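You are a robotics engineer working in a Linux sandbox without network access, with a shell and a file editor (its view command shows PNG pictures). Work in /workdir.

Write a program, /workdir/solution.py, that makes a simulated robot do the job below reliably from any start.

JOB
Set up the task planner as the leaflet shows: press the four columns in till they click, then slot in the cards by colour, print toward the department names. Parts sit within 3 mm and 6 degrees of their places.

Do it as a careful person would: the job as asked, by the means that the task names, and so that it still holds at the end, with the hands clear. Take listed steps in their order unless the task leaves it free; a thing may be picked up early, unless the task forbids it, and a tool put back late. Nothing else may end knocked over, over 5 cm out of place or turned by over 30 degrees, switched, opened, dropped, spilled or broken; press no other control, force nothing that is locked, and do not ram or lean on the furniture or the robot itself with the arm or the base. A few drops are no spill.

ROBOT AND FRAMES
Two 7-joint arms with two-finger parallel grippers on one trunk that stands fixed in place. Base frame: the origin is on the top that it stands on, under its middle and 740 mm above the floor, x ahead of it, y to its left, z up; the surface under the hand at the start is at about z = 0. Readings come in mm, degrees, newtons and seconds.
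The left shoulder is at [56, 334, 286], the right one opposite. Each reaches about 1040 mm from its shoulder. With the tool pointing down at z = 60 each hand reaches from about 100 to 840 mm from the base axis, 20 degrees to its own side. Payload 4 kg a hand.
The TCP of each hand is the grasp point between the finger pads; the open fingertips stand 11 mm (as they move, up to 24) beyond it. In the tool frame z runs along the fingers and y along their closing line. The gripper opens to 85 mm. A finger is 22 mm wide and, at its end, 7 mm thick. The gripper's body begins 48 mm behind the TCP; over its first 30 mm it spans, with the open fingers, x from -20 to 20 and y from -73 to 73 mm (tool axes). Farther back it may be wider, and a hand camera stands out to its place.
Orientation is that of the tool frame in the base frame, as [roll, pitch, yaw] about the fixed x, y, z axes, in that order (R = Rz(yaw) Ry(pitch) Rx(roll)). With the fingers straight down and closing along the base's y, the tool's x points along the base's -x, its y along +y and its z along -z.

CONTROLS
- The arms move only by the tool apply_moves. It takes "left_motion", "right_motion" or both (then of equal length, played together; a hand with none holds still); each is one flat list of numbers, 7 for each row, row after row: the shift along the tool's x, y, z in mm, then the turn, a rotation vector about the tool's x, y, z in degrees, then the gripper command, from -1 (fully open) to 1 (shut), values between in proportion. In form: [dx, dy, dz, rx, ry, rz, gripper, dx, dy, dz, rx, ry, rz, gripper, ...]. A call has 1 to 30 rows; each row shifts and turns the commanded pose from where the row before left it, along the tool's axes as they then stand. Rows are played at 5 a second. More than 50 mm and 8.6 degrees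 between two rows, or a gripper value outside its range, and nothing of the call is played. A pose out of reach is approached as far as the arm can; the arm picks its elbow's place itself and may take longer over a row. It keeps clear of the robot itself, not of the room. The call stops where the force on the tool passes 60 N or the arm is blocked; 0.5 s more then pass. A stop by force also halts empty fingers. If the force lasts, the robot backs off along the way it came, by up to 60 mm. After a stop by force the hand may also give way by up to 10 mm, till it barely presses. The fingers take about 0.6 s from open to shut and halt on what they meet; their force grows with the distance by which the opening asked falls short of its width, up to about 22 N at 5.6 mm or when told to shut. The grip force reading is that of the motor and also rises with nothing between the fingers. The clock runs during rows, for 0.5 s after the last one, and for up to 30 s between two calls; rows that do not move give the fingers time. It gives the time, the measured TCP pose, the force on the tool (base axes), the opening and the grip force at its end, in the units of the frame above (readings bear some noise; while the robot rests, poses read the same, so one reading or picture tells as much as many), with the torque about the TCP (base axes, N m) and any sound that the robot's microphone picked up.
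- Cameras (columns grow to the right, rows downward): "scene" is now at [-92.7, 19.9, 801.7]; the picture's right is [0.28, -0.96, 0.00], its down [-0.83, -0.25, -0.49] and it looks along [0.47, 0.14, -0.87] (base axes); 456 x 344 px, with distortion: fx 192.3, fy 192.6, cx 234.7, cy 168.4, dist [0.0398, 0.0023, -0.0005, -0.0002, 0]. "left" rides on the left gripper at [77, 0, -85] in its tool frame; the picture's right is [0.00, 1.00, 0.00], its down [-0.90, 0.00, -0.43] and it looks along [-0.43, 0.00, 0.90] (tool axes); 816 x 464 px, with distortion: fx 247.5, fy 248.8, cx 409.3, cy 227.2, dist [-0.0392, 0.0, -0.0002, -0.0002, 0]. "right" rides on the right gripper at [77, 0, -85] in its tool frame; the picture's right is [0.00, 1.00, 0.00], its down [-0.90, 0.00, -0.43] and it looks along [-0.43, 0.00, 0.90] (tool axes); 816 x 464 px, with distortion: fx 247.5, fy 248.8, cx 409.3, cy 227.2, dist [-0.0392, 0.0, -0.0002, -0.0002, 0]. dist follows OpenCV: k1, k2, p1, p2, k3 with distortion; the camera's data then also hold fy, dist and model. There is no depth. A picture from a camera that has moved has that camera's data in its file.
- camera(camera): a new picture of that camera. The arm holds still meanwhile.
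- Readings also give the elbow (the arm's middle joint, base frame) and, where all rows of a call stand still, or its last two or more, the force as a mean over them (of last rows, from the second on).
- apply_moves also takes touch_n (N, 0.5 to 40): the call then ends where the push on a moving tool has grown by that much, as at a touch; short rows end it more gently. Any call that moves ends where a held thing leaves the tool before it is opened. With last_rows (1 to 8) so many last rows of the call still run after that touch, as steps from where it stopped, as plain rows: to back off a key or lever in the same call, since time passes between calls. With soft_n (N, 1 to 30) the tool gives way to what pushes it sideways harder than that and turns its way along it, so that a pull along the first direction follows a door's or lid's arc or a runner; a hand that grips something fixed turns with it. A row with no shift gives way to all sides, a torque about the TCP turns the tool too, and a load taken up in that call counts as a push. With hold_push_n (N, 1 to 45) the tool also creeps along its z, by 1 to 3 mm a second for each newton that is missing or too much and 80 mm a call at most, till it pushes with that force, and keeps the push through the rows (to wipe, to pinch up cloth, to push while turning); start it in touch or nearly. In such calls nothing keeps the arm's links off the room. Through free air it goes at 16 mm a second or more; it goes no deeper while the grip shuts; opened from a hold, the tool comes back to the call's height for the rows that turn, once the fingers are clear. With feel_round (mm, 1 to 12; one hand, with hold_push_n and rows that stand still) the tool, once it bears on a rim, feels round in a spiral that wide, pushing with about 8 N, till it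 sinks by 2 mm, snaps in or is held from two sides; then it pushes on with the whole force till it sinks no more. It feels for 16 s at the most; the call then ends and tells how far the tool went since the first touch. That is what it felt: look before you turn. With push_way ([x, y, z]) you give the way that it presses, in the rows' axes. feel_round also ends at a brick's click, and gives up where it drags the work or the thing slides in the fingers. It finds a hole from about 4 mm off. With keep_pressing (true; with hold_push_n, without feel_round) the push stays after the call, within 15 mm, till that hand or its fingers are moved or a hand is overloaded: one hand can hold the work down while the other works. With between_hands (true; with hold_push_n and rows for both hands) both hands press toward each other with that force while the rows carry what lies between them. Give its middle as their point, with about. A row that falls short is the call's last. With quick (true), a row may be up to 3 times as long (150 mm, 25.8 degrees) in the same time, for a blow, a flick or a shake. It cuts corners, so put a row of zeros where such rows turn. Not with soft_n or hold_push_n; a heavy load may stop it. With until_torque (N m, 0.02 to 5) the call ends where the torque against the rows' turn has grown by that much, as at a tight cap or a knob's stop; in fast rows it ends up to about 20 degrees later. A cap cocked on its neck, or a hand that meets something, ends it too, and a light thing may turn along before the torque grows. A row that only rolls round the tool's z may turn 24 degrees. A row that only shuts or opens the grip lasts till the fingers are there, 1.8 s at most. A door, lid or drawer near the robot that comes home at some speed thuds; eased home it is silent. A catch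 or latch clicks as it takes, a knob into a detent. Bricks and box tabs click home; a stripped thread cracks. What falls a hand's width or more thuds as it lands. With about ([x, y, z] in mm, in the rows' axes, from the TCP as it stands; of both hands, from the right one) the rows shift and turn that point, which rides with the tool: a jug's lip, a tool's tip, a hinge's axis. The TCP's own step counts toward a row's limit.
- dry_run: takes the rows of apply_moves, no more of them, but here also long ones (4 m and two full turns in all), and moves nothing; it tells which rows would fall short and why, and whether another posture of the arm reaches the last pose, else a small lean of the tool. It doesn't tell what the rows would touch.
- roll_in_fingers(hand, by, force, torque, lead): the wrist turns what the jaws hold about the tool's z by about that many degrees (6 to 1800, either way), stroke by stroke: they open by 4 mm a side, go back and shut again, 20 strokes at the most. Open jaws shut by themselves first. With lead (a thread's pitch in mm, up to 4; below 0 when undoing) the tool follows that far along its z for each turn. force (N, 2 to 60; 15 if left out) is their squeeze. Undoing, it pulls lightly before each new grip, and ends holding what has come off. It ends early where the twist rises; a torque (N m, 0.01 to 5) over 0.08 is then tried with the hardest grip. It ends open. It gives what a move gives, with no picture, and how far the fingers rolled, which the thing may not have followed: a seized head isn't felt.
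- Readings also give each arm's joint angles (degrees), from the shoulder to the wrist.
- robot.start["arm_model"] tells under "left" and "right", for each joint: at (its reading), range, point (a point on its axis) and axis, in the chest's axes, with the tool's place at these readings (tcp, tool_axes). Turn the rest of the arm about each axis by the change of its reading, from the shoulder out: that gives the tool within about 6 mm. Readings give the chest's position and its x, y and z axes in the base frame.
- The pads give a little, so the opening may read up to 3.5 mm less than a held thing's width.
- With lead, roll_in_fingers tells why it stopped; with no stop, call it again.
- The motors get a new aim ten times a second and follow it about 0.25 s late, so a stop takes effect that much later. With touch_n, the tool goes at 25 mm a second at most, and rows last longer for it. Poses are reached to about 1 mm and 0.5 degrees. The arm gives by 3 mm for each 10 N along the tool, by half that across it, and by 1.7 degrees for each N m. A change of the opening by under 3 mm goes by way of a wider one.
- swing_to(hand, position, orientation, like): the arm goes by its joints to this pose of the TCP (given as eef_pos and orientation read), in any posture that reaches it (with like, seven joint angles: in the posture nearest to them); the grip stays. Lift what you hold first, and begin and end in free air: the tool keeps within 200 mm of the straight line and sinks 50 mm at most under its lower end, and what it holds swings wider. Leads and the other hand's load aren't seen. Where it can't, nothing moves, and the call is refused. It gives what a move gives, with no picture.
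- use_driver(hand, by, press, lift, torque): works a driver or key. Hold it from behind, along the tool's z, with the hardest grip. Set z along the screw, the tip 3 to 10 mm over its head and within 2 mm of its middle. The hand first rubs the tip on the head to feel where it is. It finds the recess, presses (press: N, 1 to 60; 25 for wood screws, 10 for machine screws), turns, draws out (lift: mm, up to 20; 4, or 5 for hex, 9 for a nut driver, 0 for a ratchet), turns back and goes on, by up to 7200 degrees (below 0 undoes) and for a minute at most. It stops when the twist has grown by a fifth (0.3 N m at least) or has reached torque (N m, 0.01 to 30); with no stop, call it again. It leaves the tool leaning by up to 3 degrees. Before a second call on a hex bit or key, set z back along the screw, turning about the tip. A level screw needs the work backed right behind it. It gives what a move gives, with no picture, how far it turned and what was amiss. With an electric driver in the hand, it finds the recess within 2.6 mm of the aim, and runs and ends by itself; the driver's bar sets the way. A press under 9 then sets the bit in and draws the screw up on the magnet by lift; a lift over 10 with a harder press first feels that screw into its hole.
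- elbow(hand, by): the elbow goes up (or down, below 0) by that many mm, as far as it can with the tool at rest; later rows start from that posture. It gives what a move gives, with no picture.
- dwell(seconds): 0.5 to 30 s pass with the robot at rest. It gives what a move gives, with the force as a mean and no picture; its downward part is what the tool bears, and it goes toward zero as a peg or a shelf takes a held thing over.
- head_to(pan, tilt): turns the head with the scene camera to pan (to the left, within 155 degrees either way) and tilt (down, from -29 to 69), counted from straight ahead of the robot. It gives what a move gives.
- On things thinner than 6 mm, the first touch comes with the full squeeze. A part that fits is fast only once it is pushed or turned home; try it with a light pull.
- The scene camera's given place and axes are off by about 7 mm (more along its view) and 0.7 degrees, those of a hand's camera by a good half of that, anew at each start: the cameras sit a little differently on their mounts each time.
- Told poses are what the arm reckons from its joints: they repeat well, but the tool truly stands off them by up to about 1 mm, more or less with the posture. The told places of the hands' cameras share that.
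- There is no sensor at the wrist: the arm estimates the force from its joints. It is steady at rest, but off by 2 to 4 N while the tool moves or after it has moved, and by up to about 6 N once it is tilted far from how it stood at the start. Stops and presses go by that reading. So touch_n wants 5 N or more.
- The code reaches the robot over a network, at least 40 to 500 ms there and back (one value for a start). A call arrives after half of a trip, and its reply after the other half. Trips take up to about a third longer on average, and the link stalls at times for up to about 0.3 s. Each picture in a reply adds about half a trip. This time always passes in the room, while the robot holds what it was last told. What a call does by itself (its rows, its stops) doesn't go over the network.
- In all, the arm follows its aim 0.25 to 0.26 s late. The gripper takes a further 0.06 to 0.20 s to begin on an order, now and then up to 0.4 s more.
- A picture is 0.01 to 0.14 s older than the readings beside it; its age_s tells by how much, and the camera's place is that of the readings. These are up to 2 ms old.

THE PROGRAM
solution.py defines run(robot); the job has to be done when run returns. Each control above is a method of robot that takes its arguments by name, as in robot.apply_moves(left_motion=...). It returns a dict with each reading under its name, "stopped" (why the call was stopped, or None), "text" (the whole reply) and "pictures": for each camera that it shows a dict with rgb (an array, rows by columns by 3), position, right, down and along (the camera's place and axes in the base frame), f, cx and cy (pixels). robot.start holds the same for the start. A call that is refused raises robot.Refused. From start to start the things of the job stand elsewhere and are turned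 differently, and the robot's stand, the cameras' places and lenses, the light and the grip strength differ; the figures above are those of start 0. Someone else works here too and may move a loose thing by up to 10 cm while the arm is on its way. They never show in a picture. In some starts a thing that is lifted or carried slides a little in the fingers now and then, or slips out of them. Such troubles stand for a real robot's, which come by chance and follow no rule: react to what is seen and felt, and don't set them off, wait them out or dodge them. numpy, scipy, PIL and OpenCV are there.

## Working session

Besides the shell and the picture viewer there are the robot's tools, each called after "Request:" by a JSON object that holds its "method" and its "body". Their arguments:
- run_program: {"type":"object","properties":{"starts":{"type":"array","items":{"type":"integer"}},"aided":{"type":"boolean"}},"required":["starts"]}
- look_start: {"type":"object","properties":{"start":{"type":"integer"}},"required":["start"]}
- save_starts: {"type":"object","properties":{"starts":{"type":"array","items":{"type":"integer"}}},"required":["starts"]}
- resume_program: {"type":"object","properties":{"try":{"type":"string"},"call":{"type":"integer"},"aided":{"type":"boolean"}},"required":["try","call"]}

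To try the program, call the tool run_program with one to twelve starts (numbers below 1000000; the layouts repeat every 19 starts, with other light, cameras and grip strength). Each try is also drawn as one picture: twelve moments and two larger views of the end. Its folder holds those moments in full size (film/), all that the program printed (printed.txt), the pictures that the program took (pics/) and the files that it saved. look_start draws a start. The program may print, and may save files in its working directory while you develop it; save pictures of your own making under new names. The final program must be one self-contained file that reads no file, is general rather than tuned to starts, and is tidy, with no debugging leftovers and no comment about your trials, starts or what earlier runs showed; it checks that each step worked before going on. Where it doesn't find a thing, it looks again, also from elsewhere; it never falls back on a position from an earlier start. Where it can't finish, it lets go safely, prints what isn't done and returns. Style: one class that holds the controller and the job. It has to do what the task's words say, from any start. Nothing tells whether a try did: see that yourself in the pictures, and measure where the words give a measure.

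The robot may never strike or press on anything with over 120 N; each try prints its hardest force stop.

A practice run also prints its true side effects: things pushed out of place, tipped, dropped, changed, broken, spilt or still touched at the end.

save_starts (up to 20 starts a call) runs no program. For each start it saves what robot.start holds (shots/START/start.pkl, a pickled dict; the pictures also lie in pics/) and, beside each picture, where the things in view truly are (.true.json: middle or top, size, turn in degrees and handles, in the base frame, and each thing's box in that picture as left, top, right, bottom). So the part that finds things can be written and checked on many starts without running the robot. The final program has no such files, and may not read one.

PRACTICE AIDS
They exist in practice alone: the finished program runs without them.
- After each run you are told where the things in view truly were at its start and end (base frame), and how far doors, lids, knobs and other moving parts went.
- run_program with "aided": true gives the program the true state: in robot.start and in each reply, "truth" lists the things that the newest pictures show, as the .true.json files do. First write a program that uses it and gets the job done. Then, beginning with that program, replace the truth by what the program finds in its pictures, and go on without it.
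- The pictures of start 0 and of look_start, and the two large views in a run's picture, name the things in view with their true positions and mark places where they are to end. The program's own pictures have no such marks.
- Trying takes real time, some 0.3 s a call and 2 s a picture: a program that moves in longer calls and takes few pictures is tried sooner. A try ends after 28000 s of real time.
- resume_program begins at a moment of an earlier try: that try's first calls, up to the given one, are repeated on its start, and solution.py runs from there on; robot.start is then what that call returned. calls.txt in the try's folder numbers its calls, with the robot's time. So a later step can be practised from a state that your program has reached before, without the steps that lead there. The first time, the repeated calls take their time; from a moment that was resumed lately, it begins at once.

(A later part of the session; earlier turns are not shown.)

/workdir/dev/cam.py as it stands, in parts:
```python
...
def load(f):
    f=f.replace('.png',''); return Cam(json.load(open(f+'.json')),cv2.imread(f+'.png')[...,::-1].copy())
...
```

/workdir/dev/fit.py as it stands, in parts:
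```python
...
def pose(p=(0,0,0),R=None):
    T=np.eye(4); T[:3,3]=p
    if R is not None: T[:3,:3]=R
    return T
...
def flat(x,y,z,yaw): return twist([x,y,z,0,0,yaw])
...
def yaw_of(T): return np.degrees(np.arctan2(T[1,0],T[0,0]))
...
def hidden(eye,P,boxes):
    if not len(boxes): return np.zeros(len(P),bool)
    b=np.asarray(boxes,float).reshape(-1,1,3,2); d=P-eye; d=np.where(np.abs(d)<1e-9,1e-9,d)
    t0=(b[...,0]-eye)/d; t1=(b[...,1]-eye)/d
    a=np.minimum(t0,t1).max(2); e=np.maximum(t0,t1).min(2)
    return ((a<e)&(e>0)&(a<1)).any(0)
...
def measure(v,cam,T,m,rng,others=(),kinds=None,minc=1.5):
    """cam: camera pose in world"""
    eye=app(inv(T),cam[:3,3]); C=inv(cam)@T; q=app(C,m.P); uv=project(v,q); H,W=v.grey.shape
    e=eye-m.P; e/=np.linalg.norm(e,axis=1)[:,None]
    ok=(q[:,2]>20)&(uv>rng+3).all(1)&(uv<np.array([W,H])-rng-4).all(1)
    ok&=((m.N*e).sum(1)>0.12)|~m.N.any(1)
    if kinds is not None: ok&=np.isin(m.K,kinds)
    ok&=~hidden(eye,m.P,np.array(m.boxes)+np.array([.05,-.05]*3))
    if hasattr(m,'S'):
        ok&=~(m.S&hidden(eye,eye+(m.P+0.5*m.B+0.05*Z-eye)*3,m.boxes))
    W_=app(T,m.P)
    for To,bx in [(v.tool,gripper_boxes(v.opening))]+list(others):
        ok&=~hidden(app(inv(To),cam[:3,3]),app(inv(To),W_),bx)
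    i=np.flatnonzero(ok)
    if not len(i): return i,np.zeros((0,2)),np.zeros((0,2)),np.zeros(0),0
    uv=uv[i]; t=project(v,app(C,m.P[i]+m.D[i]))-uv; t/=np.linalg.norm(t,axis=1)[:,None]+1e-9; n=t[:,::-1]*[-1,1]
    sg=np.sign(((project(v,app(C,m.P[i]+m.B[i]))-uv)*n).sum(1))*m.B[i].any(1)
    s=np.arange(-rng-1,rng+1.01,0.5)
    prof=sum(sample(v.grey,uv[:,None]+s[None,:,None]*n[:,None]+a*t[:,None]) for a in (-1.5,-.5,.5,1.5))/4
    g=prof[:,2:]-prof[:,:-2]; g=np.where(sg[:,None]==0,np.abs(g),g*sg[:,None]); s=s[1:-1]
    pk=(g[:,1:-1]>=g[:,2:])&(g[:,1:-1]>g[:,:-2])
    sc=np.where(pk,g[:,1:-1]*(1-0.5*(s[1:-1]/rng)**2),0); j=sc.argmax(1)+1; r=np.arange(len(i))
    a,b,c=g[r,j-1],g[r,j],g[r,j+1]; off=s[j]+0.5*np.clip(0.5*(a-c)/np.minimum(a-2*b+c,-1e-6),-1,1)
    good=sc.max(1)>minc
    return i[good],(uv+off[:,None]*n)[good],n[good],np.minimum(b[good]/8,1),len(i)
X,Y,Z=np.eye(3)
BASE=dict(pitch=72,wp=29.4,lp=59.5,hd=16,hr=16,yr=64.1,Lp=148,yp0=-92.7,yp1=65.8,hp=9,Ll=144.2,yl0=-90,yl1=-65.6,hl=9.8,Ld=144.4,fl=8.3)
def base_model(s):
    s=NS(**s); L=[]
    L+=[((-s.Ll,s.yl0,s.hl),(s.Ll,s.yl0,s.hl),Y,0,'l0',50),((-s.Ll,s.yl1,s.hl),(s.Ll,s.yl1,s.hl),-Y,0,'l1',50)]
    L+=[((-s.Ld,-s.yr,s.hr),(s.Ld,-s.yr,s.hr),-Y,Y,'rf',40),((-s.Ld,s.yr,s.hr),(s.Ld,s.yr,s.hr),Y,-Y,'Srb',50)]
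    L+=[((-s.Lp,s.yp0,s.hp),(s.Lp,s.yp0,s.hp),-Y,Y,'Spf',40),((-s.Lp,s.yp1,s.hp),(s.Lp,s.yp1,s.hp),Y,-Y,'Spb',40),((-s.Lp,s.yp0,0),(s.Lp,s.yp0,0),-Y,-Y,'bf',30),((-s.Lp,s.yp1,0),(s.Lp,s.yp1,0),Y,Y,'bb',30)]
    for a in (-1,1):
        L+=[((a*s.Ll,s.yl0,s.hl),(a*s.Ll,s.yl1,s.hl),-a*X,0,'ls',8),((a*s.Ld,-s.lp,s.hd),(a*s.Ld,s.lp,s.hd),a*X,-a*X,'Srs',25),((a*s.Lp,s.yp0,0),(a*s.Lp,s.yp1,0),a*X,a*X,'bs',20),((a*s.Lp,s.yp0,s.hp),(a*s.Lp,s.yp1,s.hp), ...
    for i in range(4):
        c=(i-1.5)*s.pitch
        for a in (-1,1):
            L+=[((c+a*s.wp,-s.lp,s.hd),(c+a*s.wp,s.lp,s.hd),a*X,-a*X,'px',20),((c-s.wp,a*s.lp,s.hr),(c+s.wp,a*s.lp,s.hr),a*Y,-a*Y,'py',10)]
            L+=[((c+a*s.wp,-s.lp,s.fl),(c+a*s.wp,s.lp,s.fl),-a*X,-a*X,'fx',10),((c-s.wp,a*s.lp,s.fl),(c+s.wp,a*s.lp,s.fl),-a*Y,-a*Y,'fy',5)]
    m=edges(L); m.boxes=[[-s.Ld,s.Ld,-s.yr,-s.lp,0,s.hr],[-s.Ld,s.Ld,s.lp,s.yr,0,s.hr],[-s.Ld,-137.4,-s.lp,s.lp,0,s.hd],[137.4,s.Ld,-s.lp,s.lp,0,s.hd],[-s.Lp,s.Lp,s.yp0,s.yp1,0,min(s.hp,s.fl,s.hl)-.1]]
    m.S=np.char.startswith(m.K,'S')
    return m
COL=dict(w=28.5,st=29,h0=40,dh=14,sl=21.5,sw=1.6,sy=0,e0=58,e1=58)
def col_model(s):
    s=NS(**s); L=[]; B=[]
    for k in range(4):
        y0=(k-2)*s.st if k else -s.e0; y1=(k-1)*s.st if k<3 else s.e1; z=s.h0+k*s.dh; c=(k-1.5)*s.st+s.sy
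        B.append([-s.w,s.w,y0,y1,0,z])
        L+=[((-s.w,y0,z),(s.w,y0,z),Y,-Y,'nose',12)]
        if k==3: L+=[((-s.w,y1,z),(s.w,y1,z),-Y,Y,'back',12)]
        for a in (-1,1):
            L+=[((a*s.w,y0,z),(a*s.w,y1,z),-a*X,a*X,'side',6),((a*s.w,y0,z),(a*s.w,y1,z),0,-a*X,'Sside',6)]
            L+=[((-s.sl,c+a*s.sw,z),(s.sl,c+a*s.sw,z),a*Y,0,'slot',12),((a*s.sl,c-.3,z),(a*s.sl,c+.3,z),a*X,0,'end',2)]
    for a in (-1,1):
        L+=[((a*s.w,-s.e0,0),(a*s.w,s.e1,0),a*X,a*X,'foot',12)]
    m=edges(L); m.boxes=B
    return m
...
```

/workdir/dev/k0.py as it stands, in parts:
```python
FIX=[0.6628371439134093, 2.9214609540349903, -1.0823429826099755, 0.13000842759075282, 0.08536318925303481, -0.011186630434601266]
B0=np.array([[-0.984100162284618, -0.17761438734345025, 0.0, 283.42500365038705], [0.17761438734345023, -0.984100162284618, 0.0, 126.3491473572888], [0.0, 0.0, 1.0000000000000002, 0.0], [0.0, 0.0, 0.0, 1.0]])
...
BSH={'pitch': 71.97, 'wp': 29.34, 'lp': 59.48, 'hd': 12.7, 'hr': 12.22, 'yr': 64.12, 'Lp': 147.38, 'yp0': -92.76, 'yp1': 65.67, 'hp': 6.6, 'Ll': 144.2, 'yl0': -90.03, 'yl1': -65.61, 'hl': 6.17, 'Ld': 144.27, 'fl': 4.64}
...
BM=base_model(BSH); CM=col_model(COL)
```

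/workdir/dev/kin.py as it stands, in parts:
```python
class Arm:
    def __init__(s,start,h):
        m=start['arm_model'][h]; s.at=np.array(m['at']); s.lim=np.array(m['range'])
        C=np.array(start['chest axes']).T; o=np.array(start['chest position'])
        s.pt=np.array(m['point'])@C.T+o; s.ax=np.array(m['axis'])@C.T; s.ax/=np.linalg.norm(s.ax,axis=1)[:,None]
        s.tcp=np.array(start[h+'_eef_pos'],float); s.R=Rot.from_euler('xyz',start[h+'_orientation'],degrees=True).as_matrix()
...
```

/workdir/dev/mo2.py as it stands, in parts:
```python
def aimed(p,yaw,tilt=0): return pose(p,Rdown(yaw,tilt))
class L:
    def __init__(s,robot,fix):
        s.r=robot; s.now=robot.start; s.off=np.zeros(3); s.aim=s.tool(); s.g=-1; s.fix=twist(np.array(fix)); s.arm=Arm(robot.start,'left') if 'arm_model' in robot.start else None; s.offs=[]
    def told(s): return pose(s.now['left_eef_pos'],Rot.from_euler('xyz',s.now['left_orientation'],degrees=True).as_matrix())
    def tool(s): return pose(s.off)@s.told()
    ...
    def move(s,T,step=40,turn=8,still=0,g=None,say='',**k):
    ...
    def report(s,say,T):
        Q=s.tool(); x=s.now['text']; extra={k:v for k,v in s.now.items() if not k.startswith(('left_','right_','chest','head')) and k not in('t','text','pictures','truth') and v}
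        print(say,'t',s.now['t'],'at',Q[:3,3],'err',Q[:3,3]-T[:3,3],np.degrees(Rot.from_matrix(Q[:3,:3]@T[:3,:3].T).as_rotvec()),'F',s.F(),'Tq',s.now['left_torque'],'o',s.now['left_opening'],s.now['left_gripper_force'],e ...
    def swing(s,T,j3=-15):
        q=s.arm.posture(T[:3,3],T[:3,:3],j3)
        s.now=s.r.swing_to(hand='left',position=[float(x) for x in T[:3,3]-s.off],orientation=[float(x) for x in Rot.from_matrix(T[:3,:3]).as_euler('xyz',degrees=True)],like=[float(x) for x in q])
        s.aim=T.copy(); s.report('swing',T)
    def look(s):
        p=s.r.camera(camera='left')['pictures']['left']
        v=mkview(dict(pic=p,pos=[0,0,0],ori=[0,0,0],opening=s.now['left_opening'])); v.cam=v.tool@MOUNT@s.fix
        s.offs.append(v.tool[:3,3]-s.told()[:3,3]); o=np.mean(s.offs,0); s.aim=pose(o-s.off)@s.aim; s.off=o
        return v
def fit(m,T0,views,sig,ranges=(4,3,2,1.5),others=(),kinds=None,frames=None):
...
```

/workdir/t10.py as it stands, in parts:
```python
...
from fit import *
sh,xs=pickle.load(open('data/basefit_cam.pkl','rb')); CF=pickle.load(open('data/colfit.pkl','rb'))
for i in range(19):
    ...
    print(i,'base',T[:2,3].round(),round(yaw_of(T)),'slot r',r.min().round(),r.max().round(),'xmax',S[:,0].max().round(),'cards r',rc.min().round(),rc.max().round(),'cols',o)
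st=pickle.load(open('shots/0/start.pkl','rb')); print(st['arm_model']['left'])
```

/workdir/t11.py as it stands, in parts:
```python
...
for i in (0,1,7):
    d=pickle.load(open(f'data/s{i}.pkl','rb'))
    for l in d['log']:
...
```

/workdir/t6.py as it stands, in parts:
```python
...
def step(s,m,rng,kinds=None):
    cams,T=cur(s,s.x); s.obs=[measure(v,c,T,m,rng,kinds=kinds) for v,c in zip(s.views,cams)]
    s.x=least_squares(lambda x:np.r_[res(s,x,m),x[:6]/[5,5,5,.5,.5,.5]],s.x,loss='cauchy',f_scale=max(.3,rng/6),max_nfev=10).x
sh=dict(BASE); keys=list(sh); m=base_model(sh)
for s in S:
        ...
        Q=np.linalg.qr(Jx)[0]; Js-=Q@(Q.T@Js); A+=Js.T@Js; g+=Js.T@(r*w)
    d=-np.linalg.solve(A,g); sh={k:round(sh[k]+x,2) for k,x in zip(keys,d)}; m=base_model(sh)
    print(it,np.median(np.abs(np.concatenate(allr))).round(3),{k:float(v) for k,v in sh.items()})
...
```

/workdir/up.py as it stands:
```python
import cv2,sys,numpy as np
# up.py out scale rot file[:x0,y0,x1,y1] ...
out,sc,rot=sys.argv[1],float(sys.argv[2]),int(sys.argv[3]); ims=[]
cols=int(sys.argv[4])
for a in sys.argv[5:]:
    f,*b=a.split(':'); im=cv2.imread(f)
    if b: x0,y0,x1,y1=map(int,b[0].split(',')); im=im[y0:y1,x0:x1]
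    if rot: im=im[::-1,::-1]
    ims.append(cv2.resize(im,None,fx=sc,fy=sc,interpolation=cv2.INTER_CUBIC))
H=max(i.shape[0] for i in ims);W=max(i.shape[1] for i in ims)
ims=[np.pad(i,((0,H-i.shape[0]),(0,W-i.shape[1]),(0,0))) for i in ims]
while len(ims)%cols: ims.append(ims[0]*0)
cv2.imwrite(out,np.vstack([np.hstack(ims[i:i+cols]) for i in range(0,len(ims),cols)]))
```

View /workdir/v/a.png

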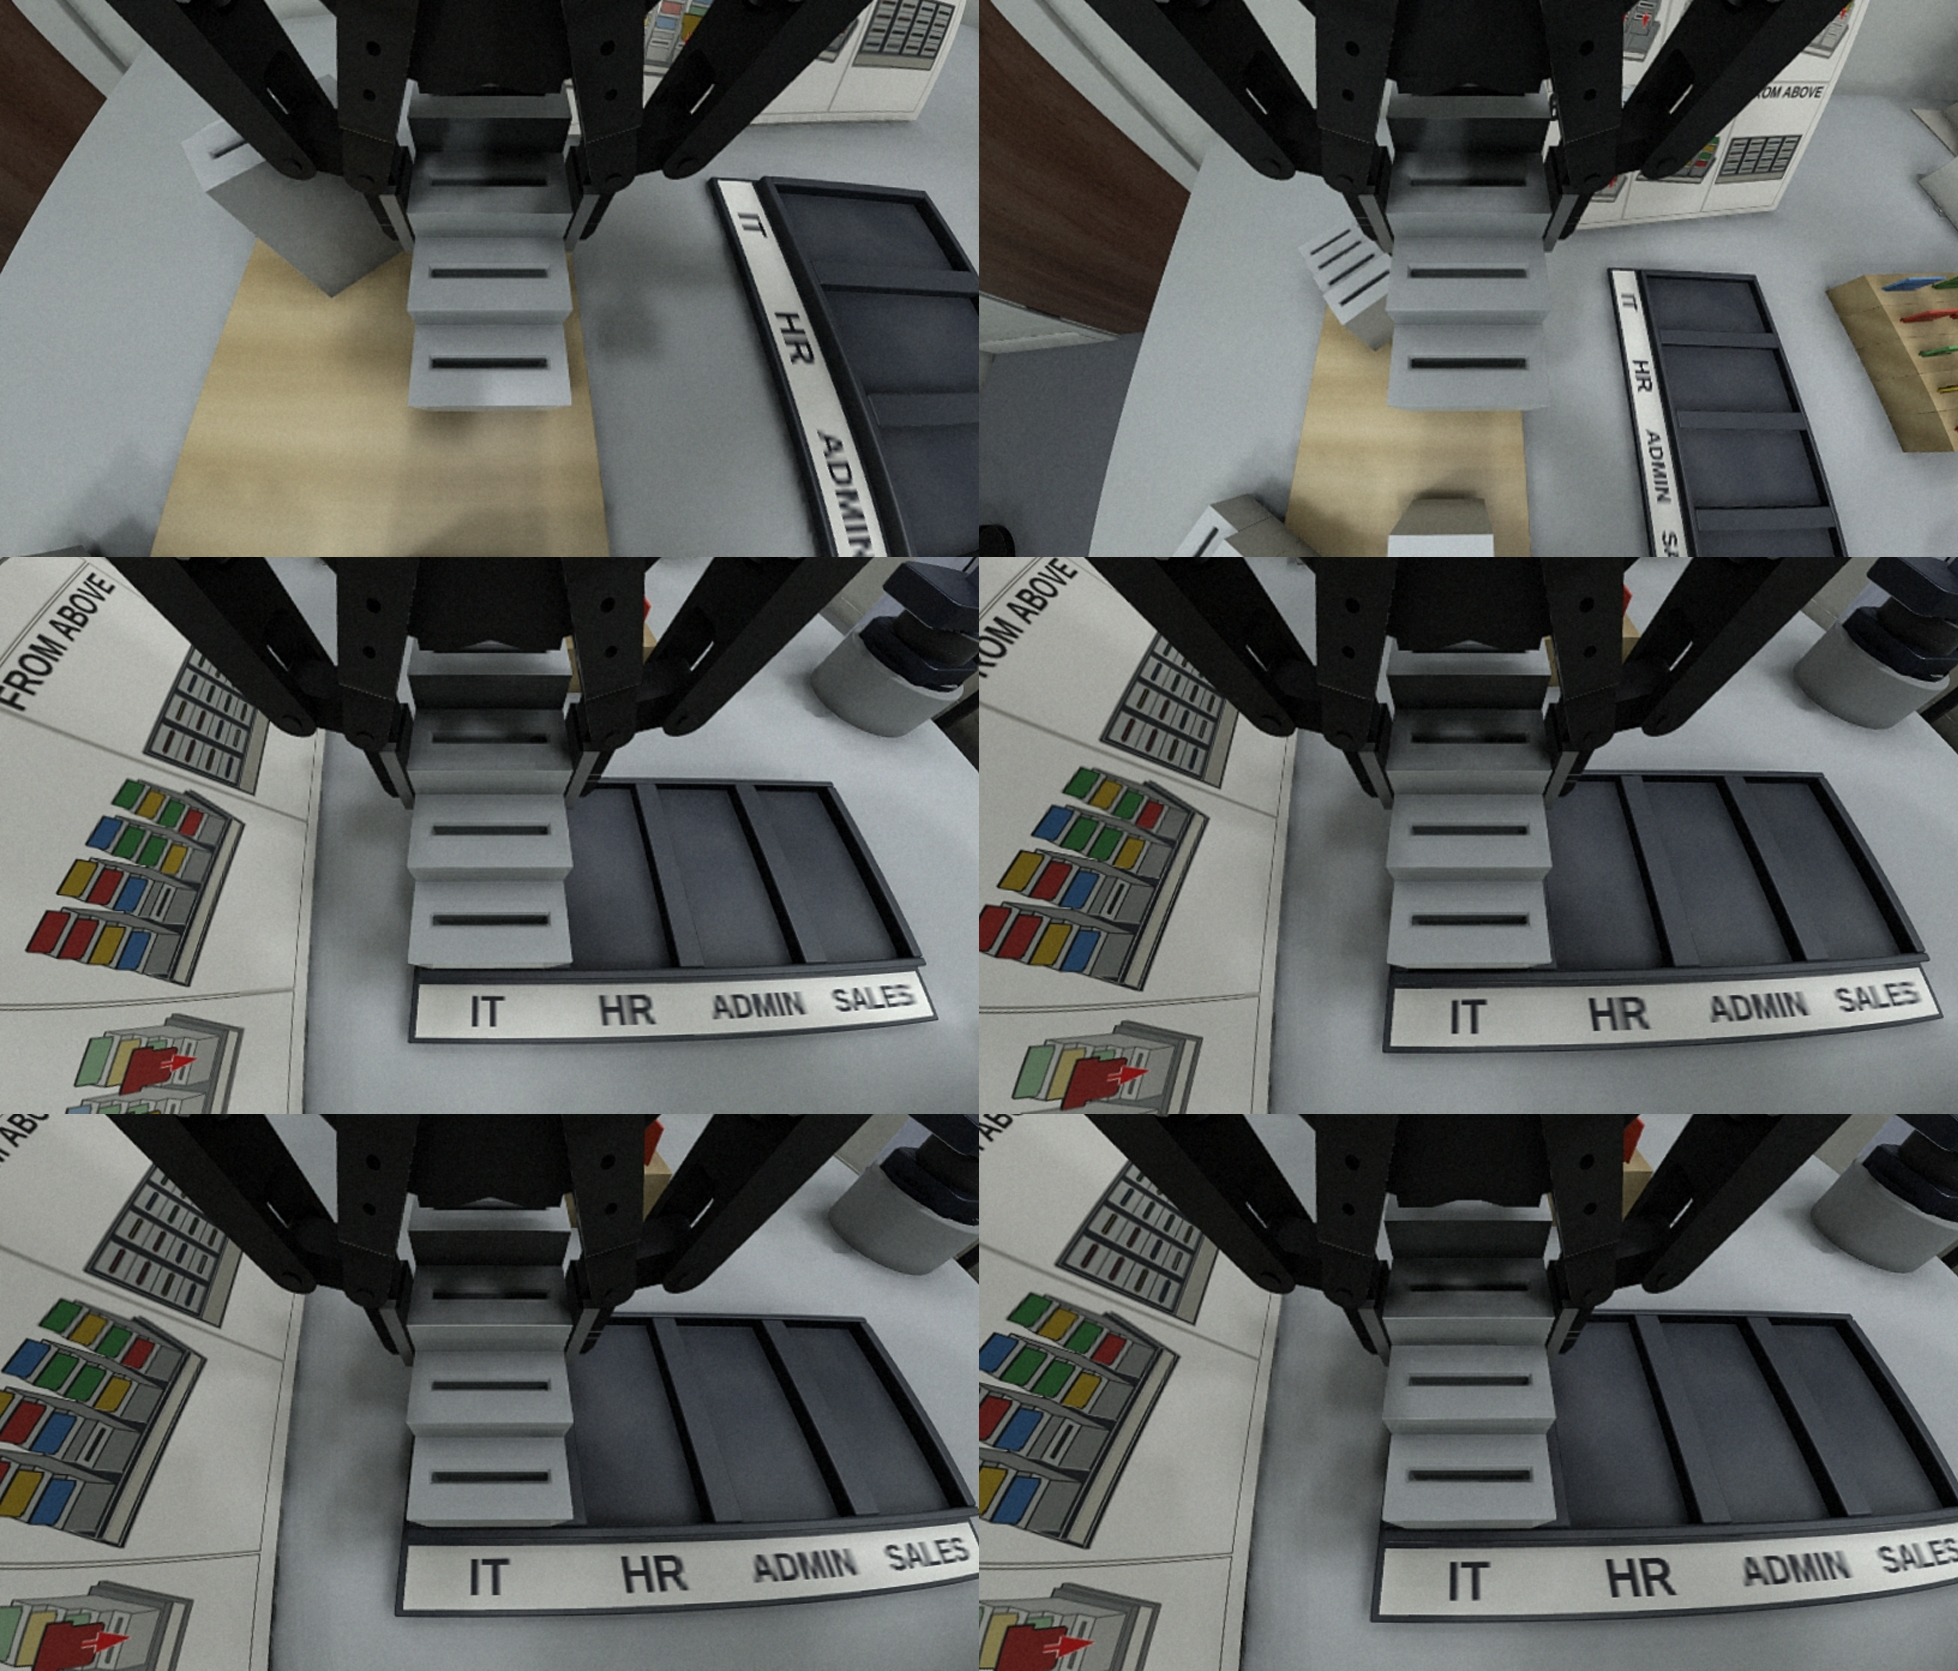

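```bash
cd /workdir; tail -22 runs/008_start0/calls.txt | cut -c1-150; python up.py v/a.png 5 1 2 runs/008_start0/pics/{056,065}_left.png:310,100,500,420
```

```text
40 86.4 s apply_moves
41 86.8 s camera
42 89.7 s apply_moves
43 90.1 s camera
44 94.8 s swing_to
45 97.1 s apply_moves
46 97.4 s camera
47 99.6 s apply_moves
48 99.9 s camera
49 104.3 s apply_moves
50 104.7 s camera
51 106.5 s apply_moves
52 108.2 s apply_moves
53 109.8 s apply_moves
54 111.5 s apply_moves
55 113.1 s apply_moves
56 114.8 s apply_moves
57 116.5 s apply_moves
58 118.1 s apply_moves
59 119.8 s apply_moves
60 121.4 s apply_moves
61 121.8 s camera
```

View /workdir/v/a.png

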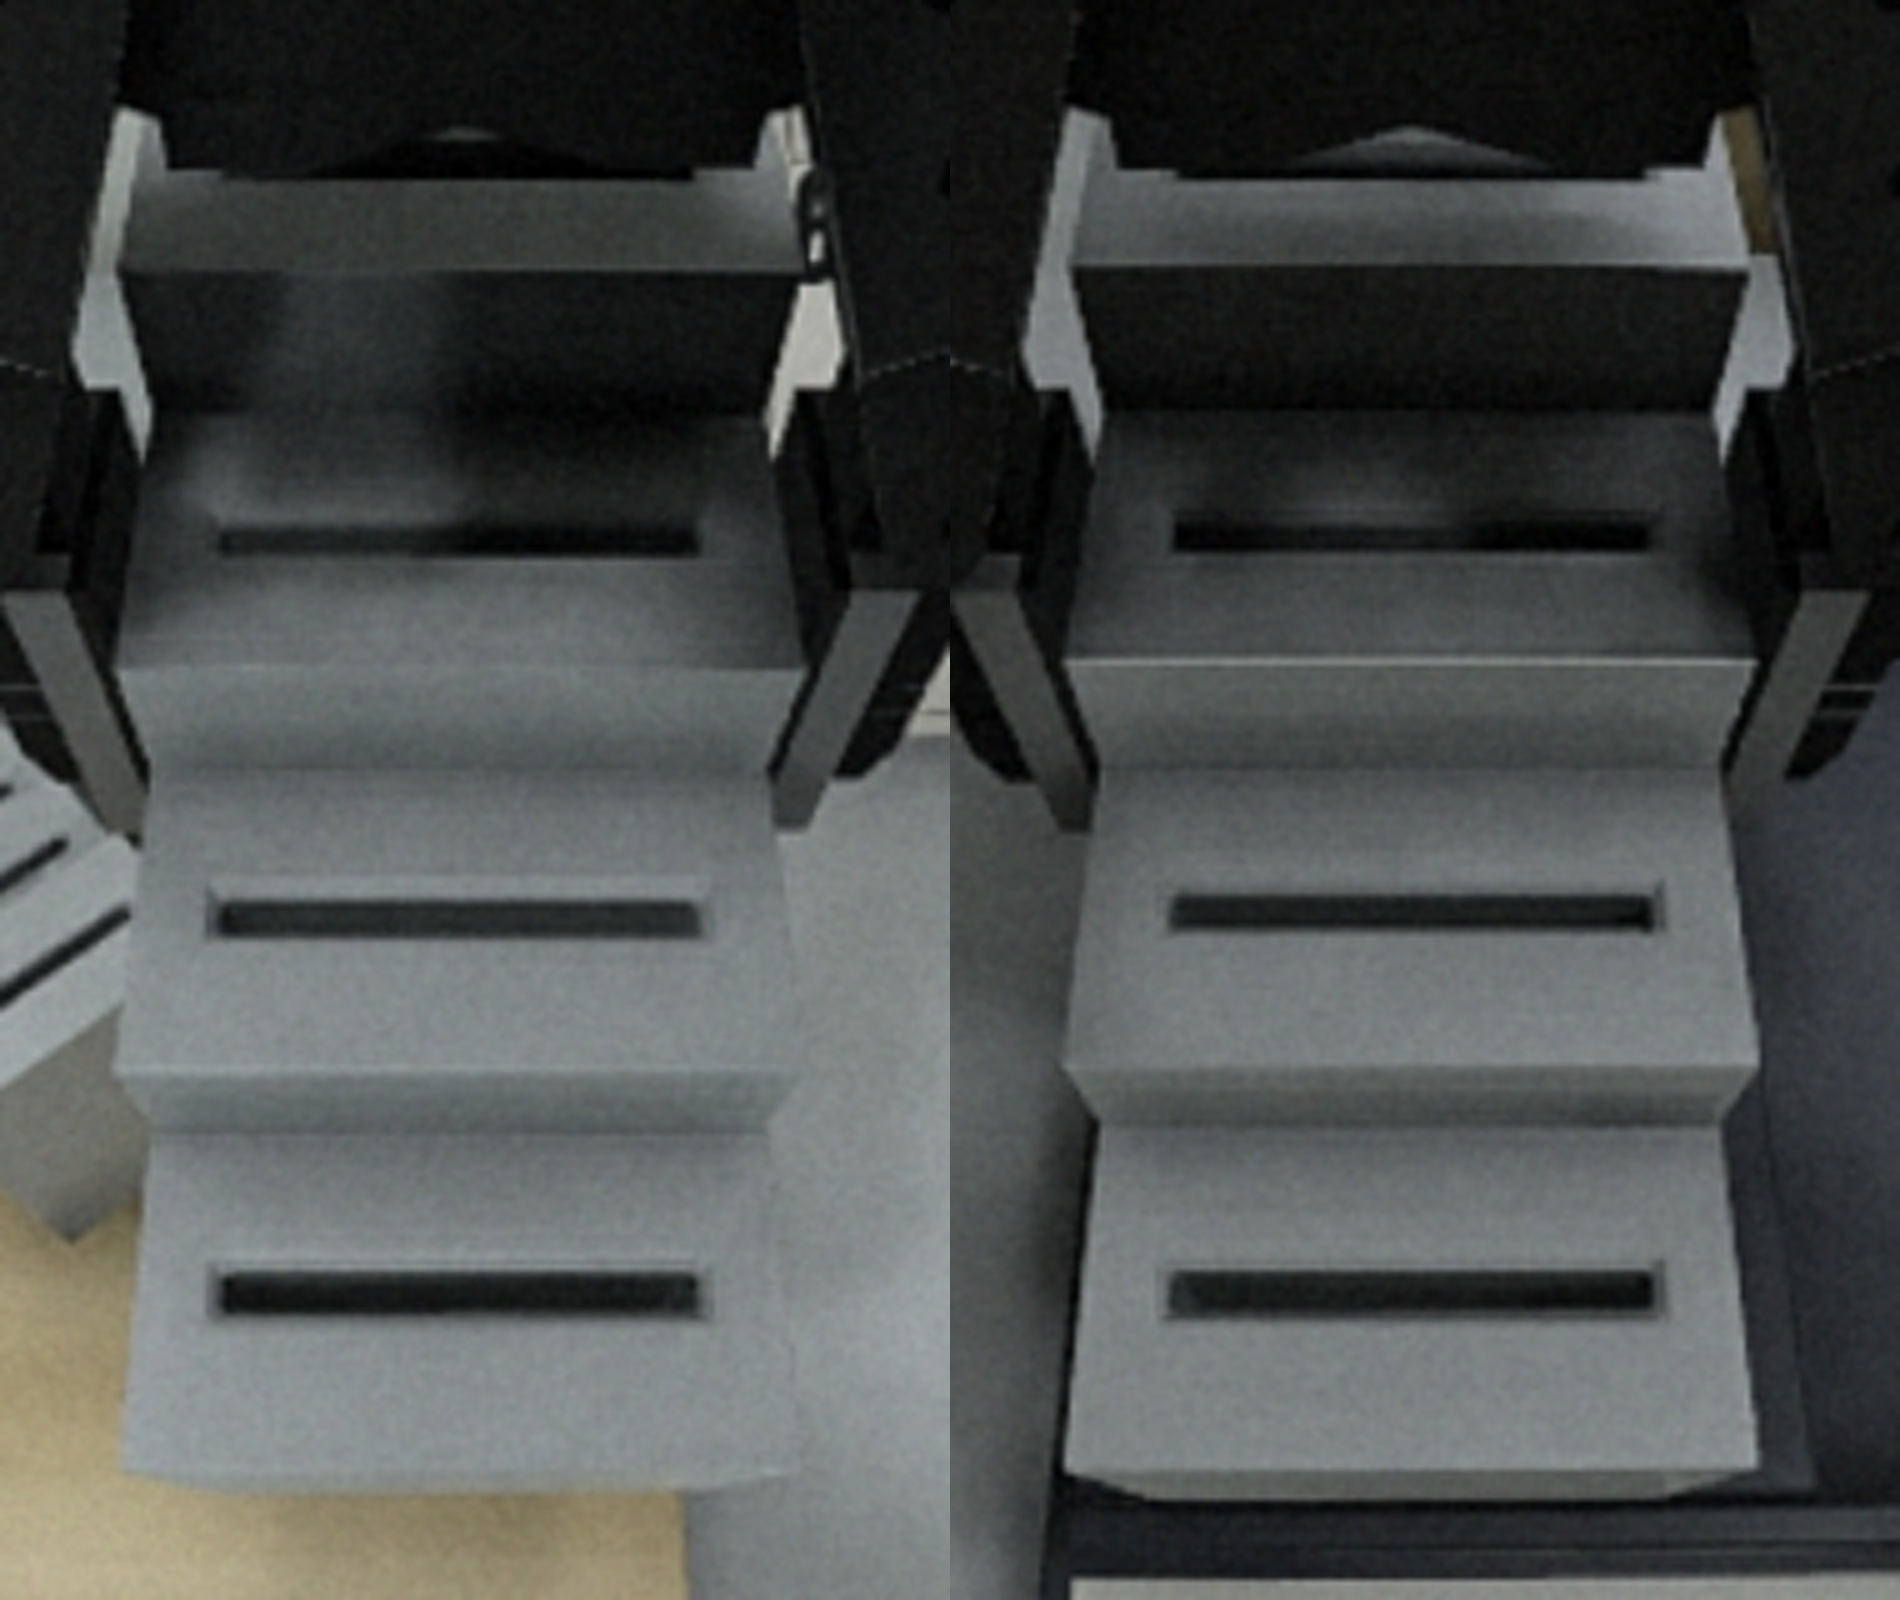

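```bash
cd /workdir; python - <<'E'
import re
s=open('dev/fit.py').read()
s=s.replace("Ld=144.4,fl=8.3)","Ld=144.4,fl=8.3,hb=2)")
s=s.replace("((-s.Lp,s.yp0,0),(s.Lp,s.yp0,0),-Y,-Y,'bf',30),((-s.Lp,s.yp1,0),(s.Lp,s.yp1,0),Y,Y,'bb',30)","((-s.Lp,s.yp0,s.hb),(s.Lp,s.yp0,s.hb),-Y,-Y,'bf',30),((-s.Lp,s.yp1,s.hb),(s.Lp,s.yp1,s.hb),Y,Y,'bb',30)")
s=s.replace("((a*s.Lp,s.yp0,0),(a*s.Lp,s.yp1,0),a*X,a*X,'bs',20)","((a*s.Lp,s.yp0,s.hb),(a*s.Lp,s.yp1,s.hb),a*X,a*X,'bs',20)")
s=s.replace("COL=dict(w=28.5,st=29,h0=40,dh=14,sl=21.5,sw=1.6,sy=0,e0=58,e1=58)","COL=dict(w=28,st=29,h0=41,dh=14,sl=21,sw=1.7,sy=0,e0=58,e1=58,sz=1.2,ez=1.2)")
s=s.replace("((-s.sl,c+a*s.sw,z),(s.sl,c+a*s.sw,z),a*Y,0,'slot',12),((a*s.sl,c-.3,z),(a*s.sl,c+.3,z),a*X,0,'end',2)","((-s.sl,c+a*s.sw,z-s.sz),(s.sl,c+a*s.sw,z-s.sz),a*Y,.8*Z-a*Y*.6,'slot',12),((a*s.sl,c-.3,z-s.ez),(a*s.sl,c+.3,z-s.ez),a*X,.8*Z-a*X*.6,'end',2)")
s=s.replace("ok&=~hidden(eye,m.P,np.array(m.boxes)+np.array([.05,-.05]*3))","ok&=~hidden(eye,m.P+np.isin(m.K,['slot','end'])[:,None]*2*e,np.array(m.boxes)+np.array([.05,-.05]*3))")
open('dev/fit.py','w').write(s)
s=open('t6.py').read()
s=s.replace("keys=list(sh);","keys=[k for k in sh if k!='hd'];").replace("sh={k:round(sh[k]+x,2) for k,x in zip(keys,d)}","sh.update({k:round(sh[k]+x,2) for k,x in zip(keys,d)})").replace("x[:6]/[5,5,5,.5,.5,.5]","x[:6]/[10,10,10,1,1,1]")
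open('t6.py','w').write(s)
E
time python t6.py cam | tail -24
```

```text
6 0.172 {'pitch': 71.97, 'wp': 29.34, 'lp': 59.47, 'hd': 16.0, 'hr': 15.56, 'yr': 64.12, 'Lp': 147.37, 'yp0': -92.75, 'yp1': 65.68, 'hp': 9.89, 'Ll': 144.2, 'yl0': -90.02, 'yl1': -65.61, 'hl': 9.47, 'Ld': 144.27, 'fl': 7.95, 'hb': 3.35}
7 0.171 {'pitch': 71.97, 'wp': 29.34, 'lp': 59.48, 'hd': 16.0, 'hr': 15.54, 'yr': 64.12, 'Lp': 147.38, 'yp0': -92.75, 'yp1': 65.67, 'hp': 9.89, 'Ll': 144.2, 'yl0': -90.02, 'yl1': -65.61, 'hl': 9.47, 'Ld': 144.27, 'fl': 7.94, 'hb': 3.36}
8 0.172 {'pitch': 71.97, 'wp': 29.34, 'lp': 59.48, 'hd': 16.0, 'hr': 15.53, 'yr': 64.12, 'Lp': 147.38, 'yp0': -92.76, 'yp1': 65.66, 'hp': 9.89, 'Ll': 144.2, 'yl0': -90.03, 'yl1': -65.61, 'hl': 9.47, 'Ld': 144.27, 'fl': 7.94, 'hb': 3.36}
9 0.171 {'pitch': 71.97, 'wp': 29.34, 'lp': 59.48, 'hd': 16.0, 'hr': 15.52, 'yr': 64.12, 'Lp': 147.38, 'yp0': -92.76, 'yp1': 65.66, 'hp': 9.89, 'Ll': 144.2, 'yl0': -90.03, 'yl1': -65.61, 'hl': 9.47, 'Ld': 144.27, 'fl': 7.94, 'hb': 3.36}
0 [ 0.65  4.34 -4.06  0.13  0.09 -0.02  0.17 -0.11 -0.22] 0.16 [522, 387, 513, 363, 635, 322]
1 [-1.41 -2.38 -5.6   0.3   0.28 -0.35  0.9   0.26  0.55] 0.18 [545, 406, 546, 386, 358, 288]
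2 [ 1.24  1.11  3.32 -0.14 -0.19  0.16 -0.91 -1.2  -0.53] 0.17 [406, 415, 512, 389, 487, 373]
3 [ 1.38  1.78 -7.88 -0.07  0.1  -0.34  1.42  0.18  0.43] 0.15 [399, 546, 381, 546, 130, 444, 422]
4 [ 6.42 -1.73 -4.26 -0.17 -0.14  0.    1.56 -0.01 -0.46] 0.25 [414, 420, 423, 386, 150, 372, 318]
5 [ 0.26  3.17  1.33 -0.22 -0.05 -0.44 -0.81 -1.81 -0.44] 0.15 [391, 527, 368, 532, 100, 405, 398]
6 [-1.09  2.79 -6.28 -0.3  -0.09  0.32 -0.52 -0.02  0.42] 0.21 [380, 546, 392, 538, 314, 270, 104]
7 [ 0.47  2.67  1.52 -0.17 -0.25 -0.28  0.69 -1.3   0.14] 0.17 [496, 362, 436, 386, 472, 365]
8 [ 1.74  0.84 -1.91  0.45 -0.35 -0.32  1.3   0.79 -0.12] 0.15 [387, 415, 412, 504, 523, 324]
9 [ 2.29  2.22 -3.7   0.32 -0.47 -0.23 -1.47  0.64 -0.33] 0.17 [369, 545, 387, 538, 514, 430]
10 [ 5.66  2.    4.1   0.23 -0.18 -0.19 -0.08 -0.51  0.4 ] 0.16 [397, 526, 376, 523, 241, 406, 381]
11 [-0.83 -3.35  1.59 -0.22  0.14 -0.09 -0.69 -1.32  0.44] 0.18 [403, 544, 383, 546, 340, 334]
12 [-0.41 -1.37  5.86 -0.19  0.42 -0.21 -1.21 -0.36 -0.08] 0.2 [402, 536, 384, 539, 233, 383, 401]
13 [-0.49 -1.25  1.18 -0.33  0.04  0.02 -1.48 -0.13 -0.03] 0.18 [406, 546, 386, 546, 322, 584, 491]
14 [-3.67  3.04  0.95  0.15 -0.08  0.17  1.03 -1.17  0.08] 0.13 [385, 536, 367, 527, 345, 336]
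15 [-1.63  1.98  4.04 -0.51 -0.28  0.12  0.89 -0.96  0.32] 0.19 [394, 521, 375, 529, 120, 338, 358]
16 [ 3.77  3.91 -6.71  0.47 -0.2  -0.08 -0.6   0.39  0.5 ] 0.19 [529, 358, 546, 382, 474, 417]
17 [-0.98  0.17 -2.86 -0.04  0.45 -0.44  1.09 -0.99  0.19] 0.16 [505, 412, 412, 388, 595, 358]
18 [-1.63 -0.84  0.92 -0.21  0.05 -0.35  0.8  -0.28 -0.02] 0.18 [406, 546, 386, 546, 342, 308]
{'px': (8840, 0.16), 'rf': (2832, 0.27), 'bb': (150, 0.2), 'l0': (5768, 0.12), 'Spf': (3270, 0.19), 'ls': (1676, 0.19), 'Srs': (3861, 0.14), 'py': (5505, 0.13), 'l1': (3965, 0.13), 'bs': (140, 0.17), 'Sps': (2746, 0.17), 'Srb': (4053, 0.14), 'fy': (2979, 0.4), 'Spb': (646, 0.09), 'bf': (60, 0.2), 'fx': (4443, 0.41)}
real	0m24.466s
user	0m45.553s
sys	0m0.462s
```

```bash
cd /workdir; python - <<'E'
import sys; sys.path.insert(0,'dev')
from fit import *
sh,xs=pickle.load(open('data/basefit_cam.pkl','rb')); i=0
d=pickle.load(open(f'data/s{i}.pkl','rb')); b=[t for t in d['truth'] if 'base' in t['name']][0]
T=flat(*b['centre'][:2],0,b['yaw'])@pose([0,14,0])@flat(xs[i][6],xs[i][7],0,xs[i][8])
st=pickle.load(open('shots/0/start.pkl','rb')); st={k:st[k] for k in ('arm_model','chest axes','chest position','left_eef_pos','left_orientation')}
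open('dev/k0.py','w').write(f"FIX={xs[i][:6].tolist()}\nB0=np.array({T.tolist()})\nST={st}\nBSH={ {k:float(v) for k,v in sh.items()} }\nBM=base_model(BSH); CM=col_model(COL)\nCARDS={[t for t in d['truth'] if 'card' in t['name']]}\n")
s=open('dev/mo2.py').read()
s=s.replace("s.arm=Arm(robot.start,'left') if 'arm_model' in robot.start else None","s.arm=Arm(ST,'left')").replace("k.startswith(('left_',","k.startswith(('left','stopped in',").replace("and v}","and v}; extra={k:str(v)[:18] for k,v in extra.items()}")
open('dev/mo2.py','w').write(s)
E
cat > dev/e5.py <<'E'
def run(robot):
    a=L(robot,FIX); a.g=1; v=a.look(); by=yaw_of(B0)
    a.move(pose([0,0,3])@a.aim,still=3,say='pull'); a.move(pose([0,0,-3])@a.aim,still=1)
    a.move(a.aim,g=1-62/42.5,still=3,say='open'); a.move(pose([0,0,120])@a.aim,step=20)
    B=B0; C=B@pose([-108,0,8])
    for k,(n,dy,dx) in zip((3,2,1,0),((4,0,0),(7,1.5,0),(2,0,3),(11,3,0))):
        c=CARDS[n]; K=flat(*c['centre'][:2],0,c['yaw']+180)
        a.g=.5; a.swing(K@aimed([0,0,170],0)); a.move(K@aimed([0,0,110],0),still=1); a.look()
        a.move(K@aimed([0,0,70],0),step=10,still=1,say='at card'); a.move(a.aim,g=1,still=3,say='shut'); a.look()
        a.move(pose([0,0,130])@a.aim,step=20)
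        S=C@pose([0,(k-1.5)*29,41+14*k])
        a.swing(S@aimed([0,0,130],180)); a.move(S@aimed([0,0,63+15],180),step=20,still=2); v=a.look()
        B=fit(BM,B,[v],[5,5,.5,.1,.1,2],others=[(C,CM.boxes)]); C=fit(CM,B@pose([-108,0,8]),[v],[2,2,2,.1,.1,1]); S=C@pose([dx,(k-1.5)*29+dy,41+14*k])
        a.move(S@aimed([0,0,63+4],180),step=4,still=2,say='above'); a.look()
        a.move(S@aimed([0,0,63-8],180),step=1,touch_n=5,say='enter'); a.look()
        if not a.now['stopped']:
            a.move(S@aimed([0,0,63-42],180),step=2,touch_n=6,say='down'); print('depth',S[2,3]+63-a.tool()[2,3]); a.look()
        else:
            a.move(a.aim,still=5,hold_push_n=8,feel_round=3,say='feel'); print(a.now['text'][-600:]); a.look()
            a.move(pose([0,0,-40])@a.aim,step=2,touch_n=6,say='down'); print('depth',S[2,3]+63-a.tool()[2,3]); a.look()
        a.move(a.aim,g=.75,still=3,say='open'); a.move(pose([0,0,50])@a.aim,step=20,still=1); a.look(); a.move(pose([0,0,80])@a.aim)
    a.swing(B@aimed([-60,-120,200],90,20)); a.look()
E
cat dev/fit.py dev/mot.py dev/kin.py dev/k0.py dev/mo2.py dev/e5.py > solution.py
```

```text
(no output)
```

Request:
{"method": "resume_program", "body": {"try": "008_start0", "call": 49}}

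```text
start 0: the program ran to its end; ended at 287 s after 89 calls; force stops 2, the hardest at 76 N; side effects: none; picture: runs/009_start0/film.png
truly, at the start (base frame, mm): planner base middle [286.0, 140.0, 8.0], turned 170.0 degrees; red planner card middle [296.0, -151.0, 36.0], turned -96.0 degrees; yellow planner card middle [224.0, -215.0, 36.0], turned -96.0 degrees; blue planner card middle [369.0, -88.0, 36.0], turned -96.0 degrees; green planner card middle [257.0, -218.0, 36.0], turned -96.0 degrees; red planner card middle [238.0, -75.0, 36.0], turned -96.0 degrees; red planner card middle [329.0, -155.0, 36.0], turned -96.0 degrees; green planner card middle [355.0, -228.0, 36.0], turned -96.0 degrees; yellow planner card middle [270.0, -79.0, 36.0], turned -96.0 degrees; yellow planner card middle [289.0, -221.0, 36.0], turned -96.0 degrees; blue planner card middle [231.0, -145.0, 36.0], turned -96.0 degrees; green planner card middle [362.0, -158.0, 36.0], turned -96.0 degrees; green planner card middle [303.0, -82.0, 36.0], turned -96.0 degrees; blue planner card middle [322.0, -224.0, 36.0], turned -96.0 degrees; yellow planner card middle [264.0, -148.0, 36.0], turned -96.0 degrees; red planner card middle [336.0, -85.0, 36.0], turned -96.0 degrees
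truly, at the end (base frame, mm): planner base middle [286.0, 140.0, 8.0], turned 170.0 degrees; red planner card middle [296.0, -151.0, 36.0], turned -96.0 degrees; yellow planner card middle [224.0, -214.0, 36.0], turned -96.0 degrees; blue planner card middle [369.0, -88.0, 36.0], turned -94.0 degrees; green planner card middle [257.0, -218.0, 36.0], turned -96.0 degrees; red planner card middle [381.0, 64.0, 87.0], turned 169.0 degrees; red planner card middle [329.0, -155.0, 36.0], turned -96.0 degrees; green planner card middle [355.0, -227.0, 36.0], turned -96.0 degrees; yellow planner card middle [387.0, 93.0, 73.0], turned 169.0 degrees; yellow planner card middle [289.0, -221.0, 36.0], turned -96.0 degrees; blue planner card middle [231.0, -145.0, 36.0], turned -96.0 degrees; green planner card middle [362.0, -158.0, 36.0], turned -96.0 degrees; green planner card middle [368.0, 7.0, 1.0], turned 179.0 degrees; blue planner card middle [322.0, -224.0, 36.0], turned -96.0 degrees; yellow planner card middle [263.0, -148.0, 36.0], turned -96.0 degrees; red planner card middle [336.0, -85.0, 36.0], turned -96.0 degrees
87] [-3.16  0.38 -0.79] F [-2.1  1.7  7.9] Tq [-0.92, 0.32, -0.04] o 9.7 16.4 {'stopped': 'stopped in row 3 (', 'stops so far': '1, the hardest at '}
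  fit [ 0.03 -0.4  -0.16  0.34 -0.    0.03] n 183 / 205 med 0.15
  fit [ 0.71  2.11  4.2  -0.02 -0.01 -0.69] n 73 / 196 med 0.2
above t 261.2 at [395.68 116.49 180.53] err [ -0.87 -29.23  60.51] [-3.49  0.38 -0.93] F [-3.1 -5.2  8.8] Tq [-0.64, 0.2, 0.31] o 6.8 21.4 {'stopped': 'stopped in row 10 ', 'stops so far': '2, the hardest at '}
enter t 263.3 at [395.99 115.   181.93] err [ -0.55 -30.66  73.91] [-3.47  0.48 -0.93] F [-0.1 -4.   3.4] Tq [-0.39, 0.41, 0.16] o 5.8 20.2 {'stopped': 'stopped in row 3 (', 'stops so far': '2, the hardest at '}
feel t 267.0 at [393.38 104.3  178.04] err [ -2.6 -10.7  -3.9] [-0.75 -0.15  0.4 ] F [ 0.1 -3.   1.7] Tq [-0.57, 0.24, 0.18] o 4.0 18.1 {'stopped': 'stopped in row 6 (', 'the left tool went since the first touch': '[-2.9, -10.7, -4.0', 'stops so far': '2, the hardest at '}
1.01]
right_torque: [0.07, -0.17, -0.08]
right_opening: 85.3
right_gripper_force: 0.0
right_joint angles: [-22.9, -5.6, 3.5, 105.6, 0.2, 80.2, 176.4]
right_elbow: [20.0, -319.1, 705.1]
left joints allow a turn about the tool's z of: [80.0, -360.0]
the left tool went since the first touch: [-2.9, -10.7, -4.0]
chest position: [-0.0, -0.0, 285.8]
chest axes: [[1.0, 0.0, 0.0], [0.0, 1.0, 0.0], [0.0, 0.0, 1.0]]
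head pan, tilt: [16.5, 60.4]
stops so far: 2, the hardest at 76 N
stopped in row 6 (left hand): it sank and bears again, or is held from two sides; the commanded pose is now the measured one
down t 269.1 at [392.57 101.3  177.14] err [-0.8 -3.  39.1] [-0.98  0.2  -0.11] F [-0.3 -2.8  1.9] Tq [-0.42, 0.28, 0.13] o 2.9 16.1 {'stopped': 'stopped in row 4 (', 'stops so far': '2, the hardest at '}
depth -61.113667034961566
open t 271.5 at [393.17 102.8  176.65] err [ 0.6  1.5 -0.5] [ 0.71 -0.04  0.11] F [ 0.  -0.5  1.6] Tq [-0.19, 0.09, 0.07] o 11.2 0.6 {'stops so far': '2, the hardest at '}
 t 273.2 at [392.17 101.8  226.45] err [-0.4  0.5 -0.7] [ 0.69 -0.14  0.11] F [0.7 0.2 0.5] Tq [-0.2, 0.19, 0.05] o 10.8 0.0 {'heard': 'thud', 'stops so far': '2, the hardest at '}
 t 275.0 at [392.18 101.3  307.45] err [-0.4  0.   0.3] [ 0.67 -0.24  0.11] F [0.1 0.8 1.9] Tq [-0.13, 0.01, -0.08] o 10.8 0.1 {'stops so far': '2, the hardest at '}
swing t 286.2 at [363.98 235.5  199.35] err [-0.22  0.44  0.01] [-0.27  0.04 -0.01] F [0.3 0.  0.6] Tq [-0.23, 0.01, -0.09] o 10.8 0.0 {'stops so far': '2, the hardest at '}
```

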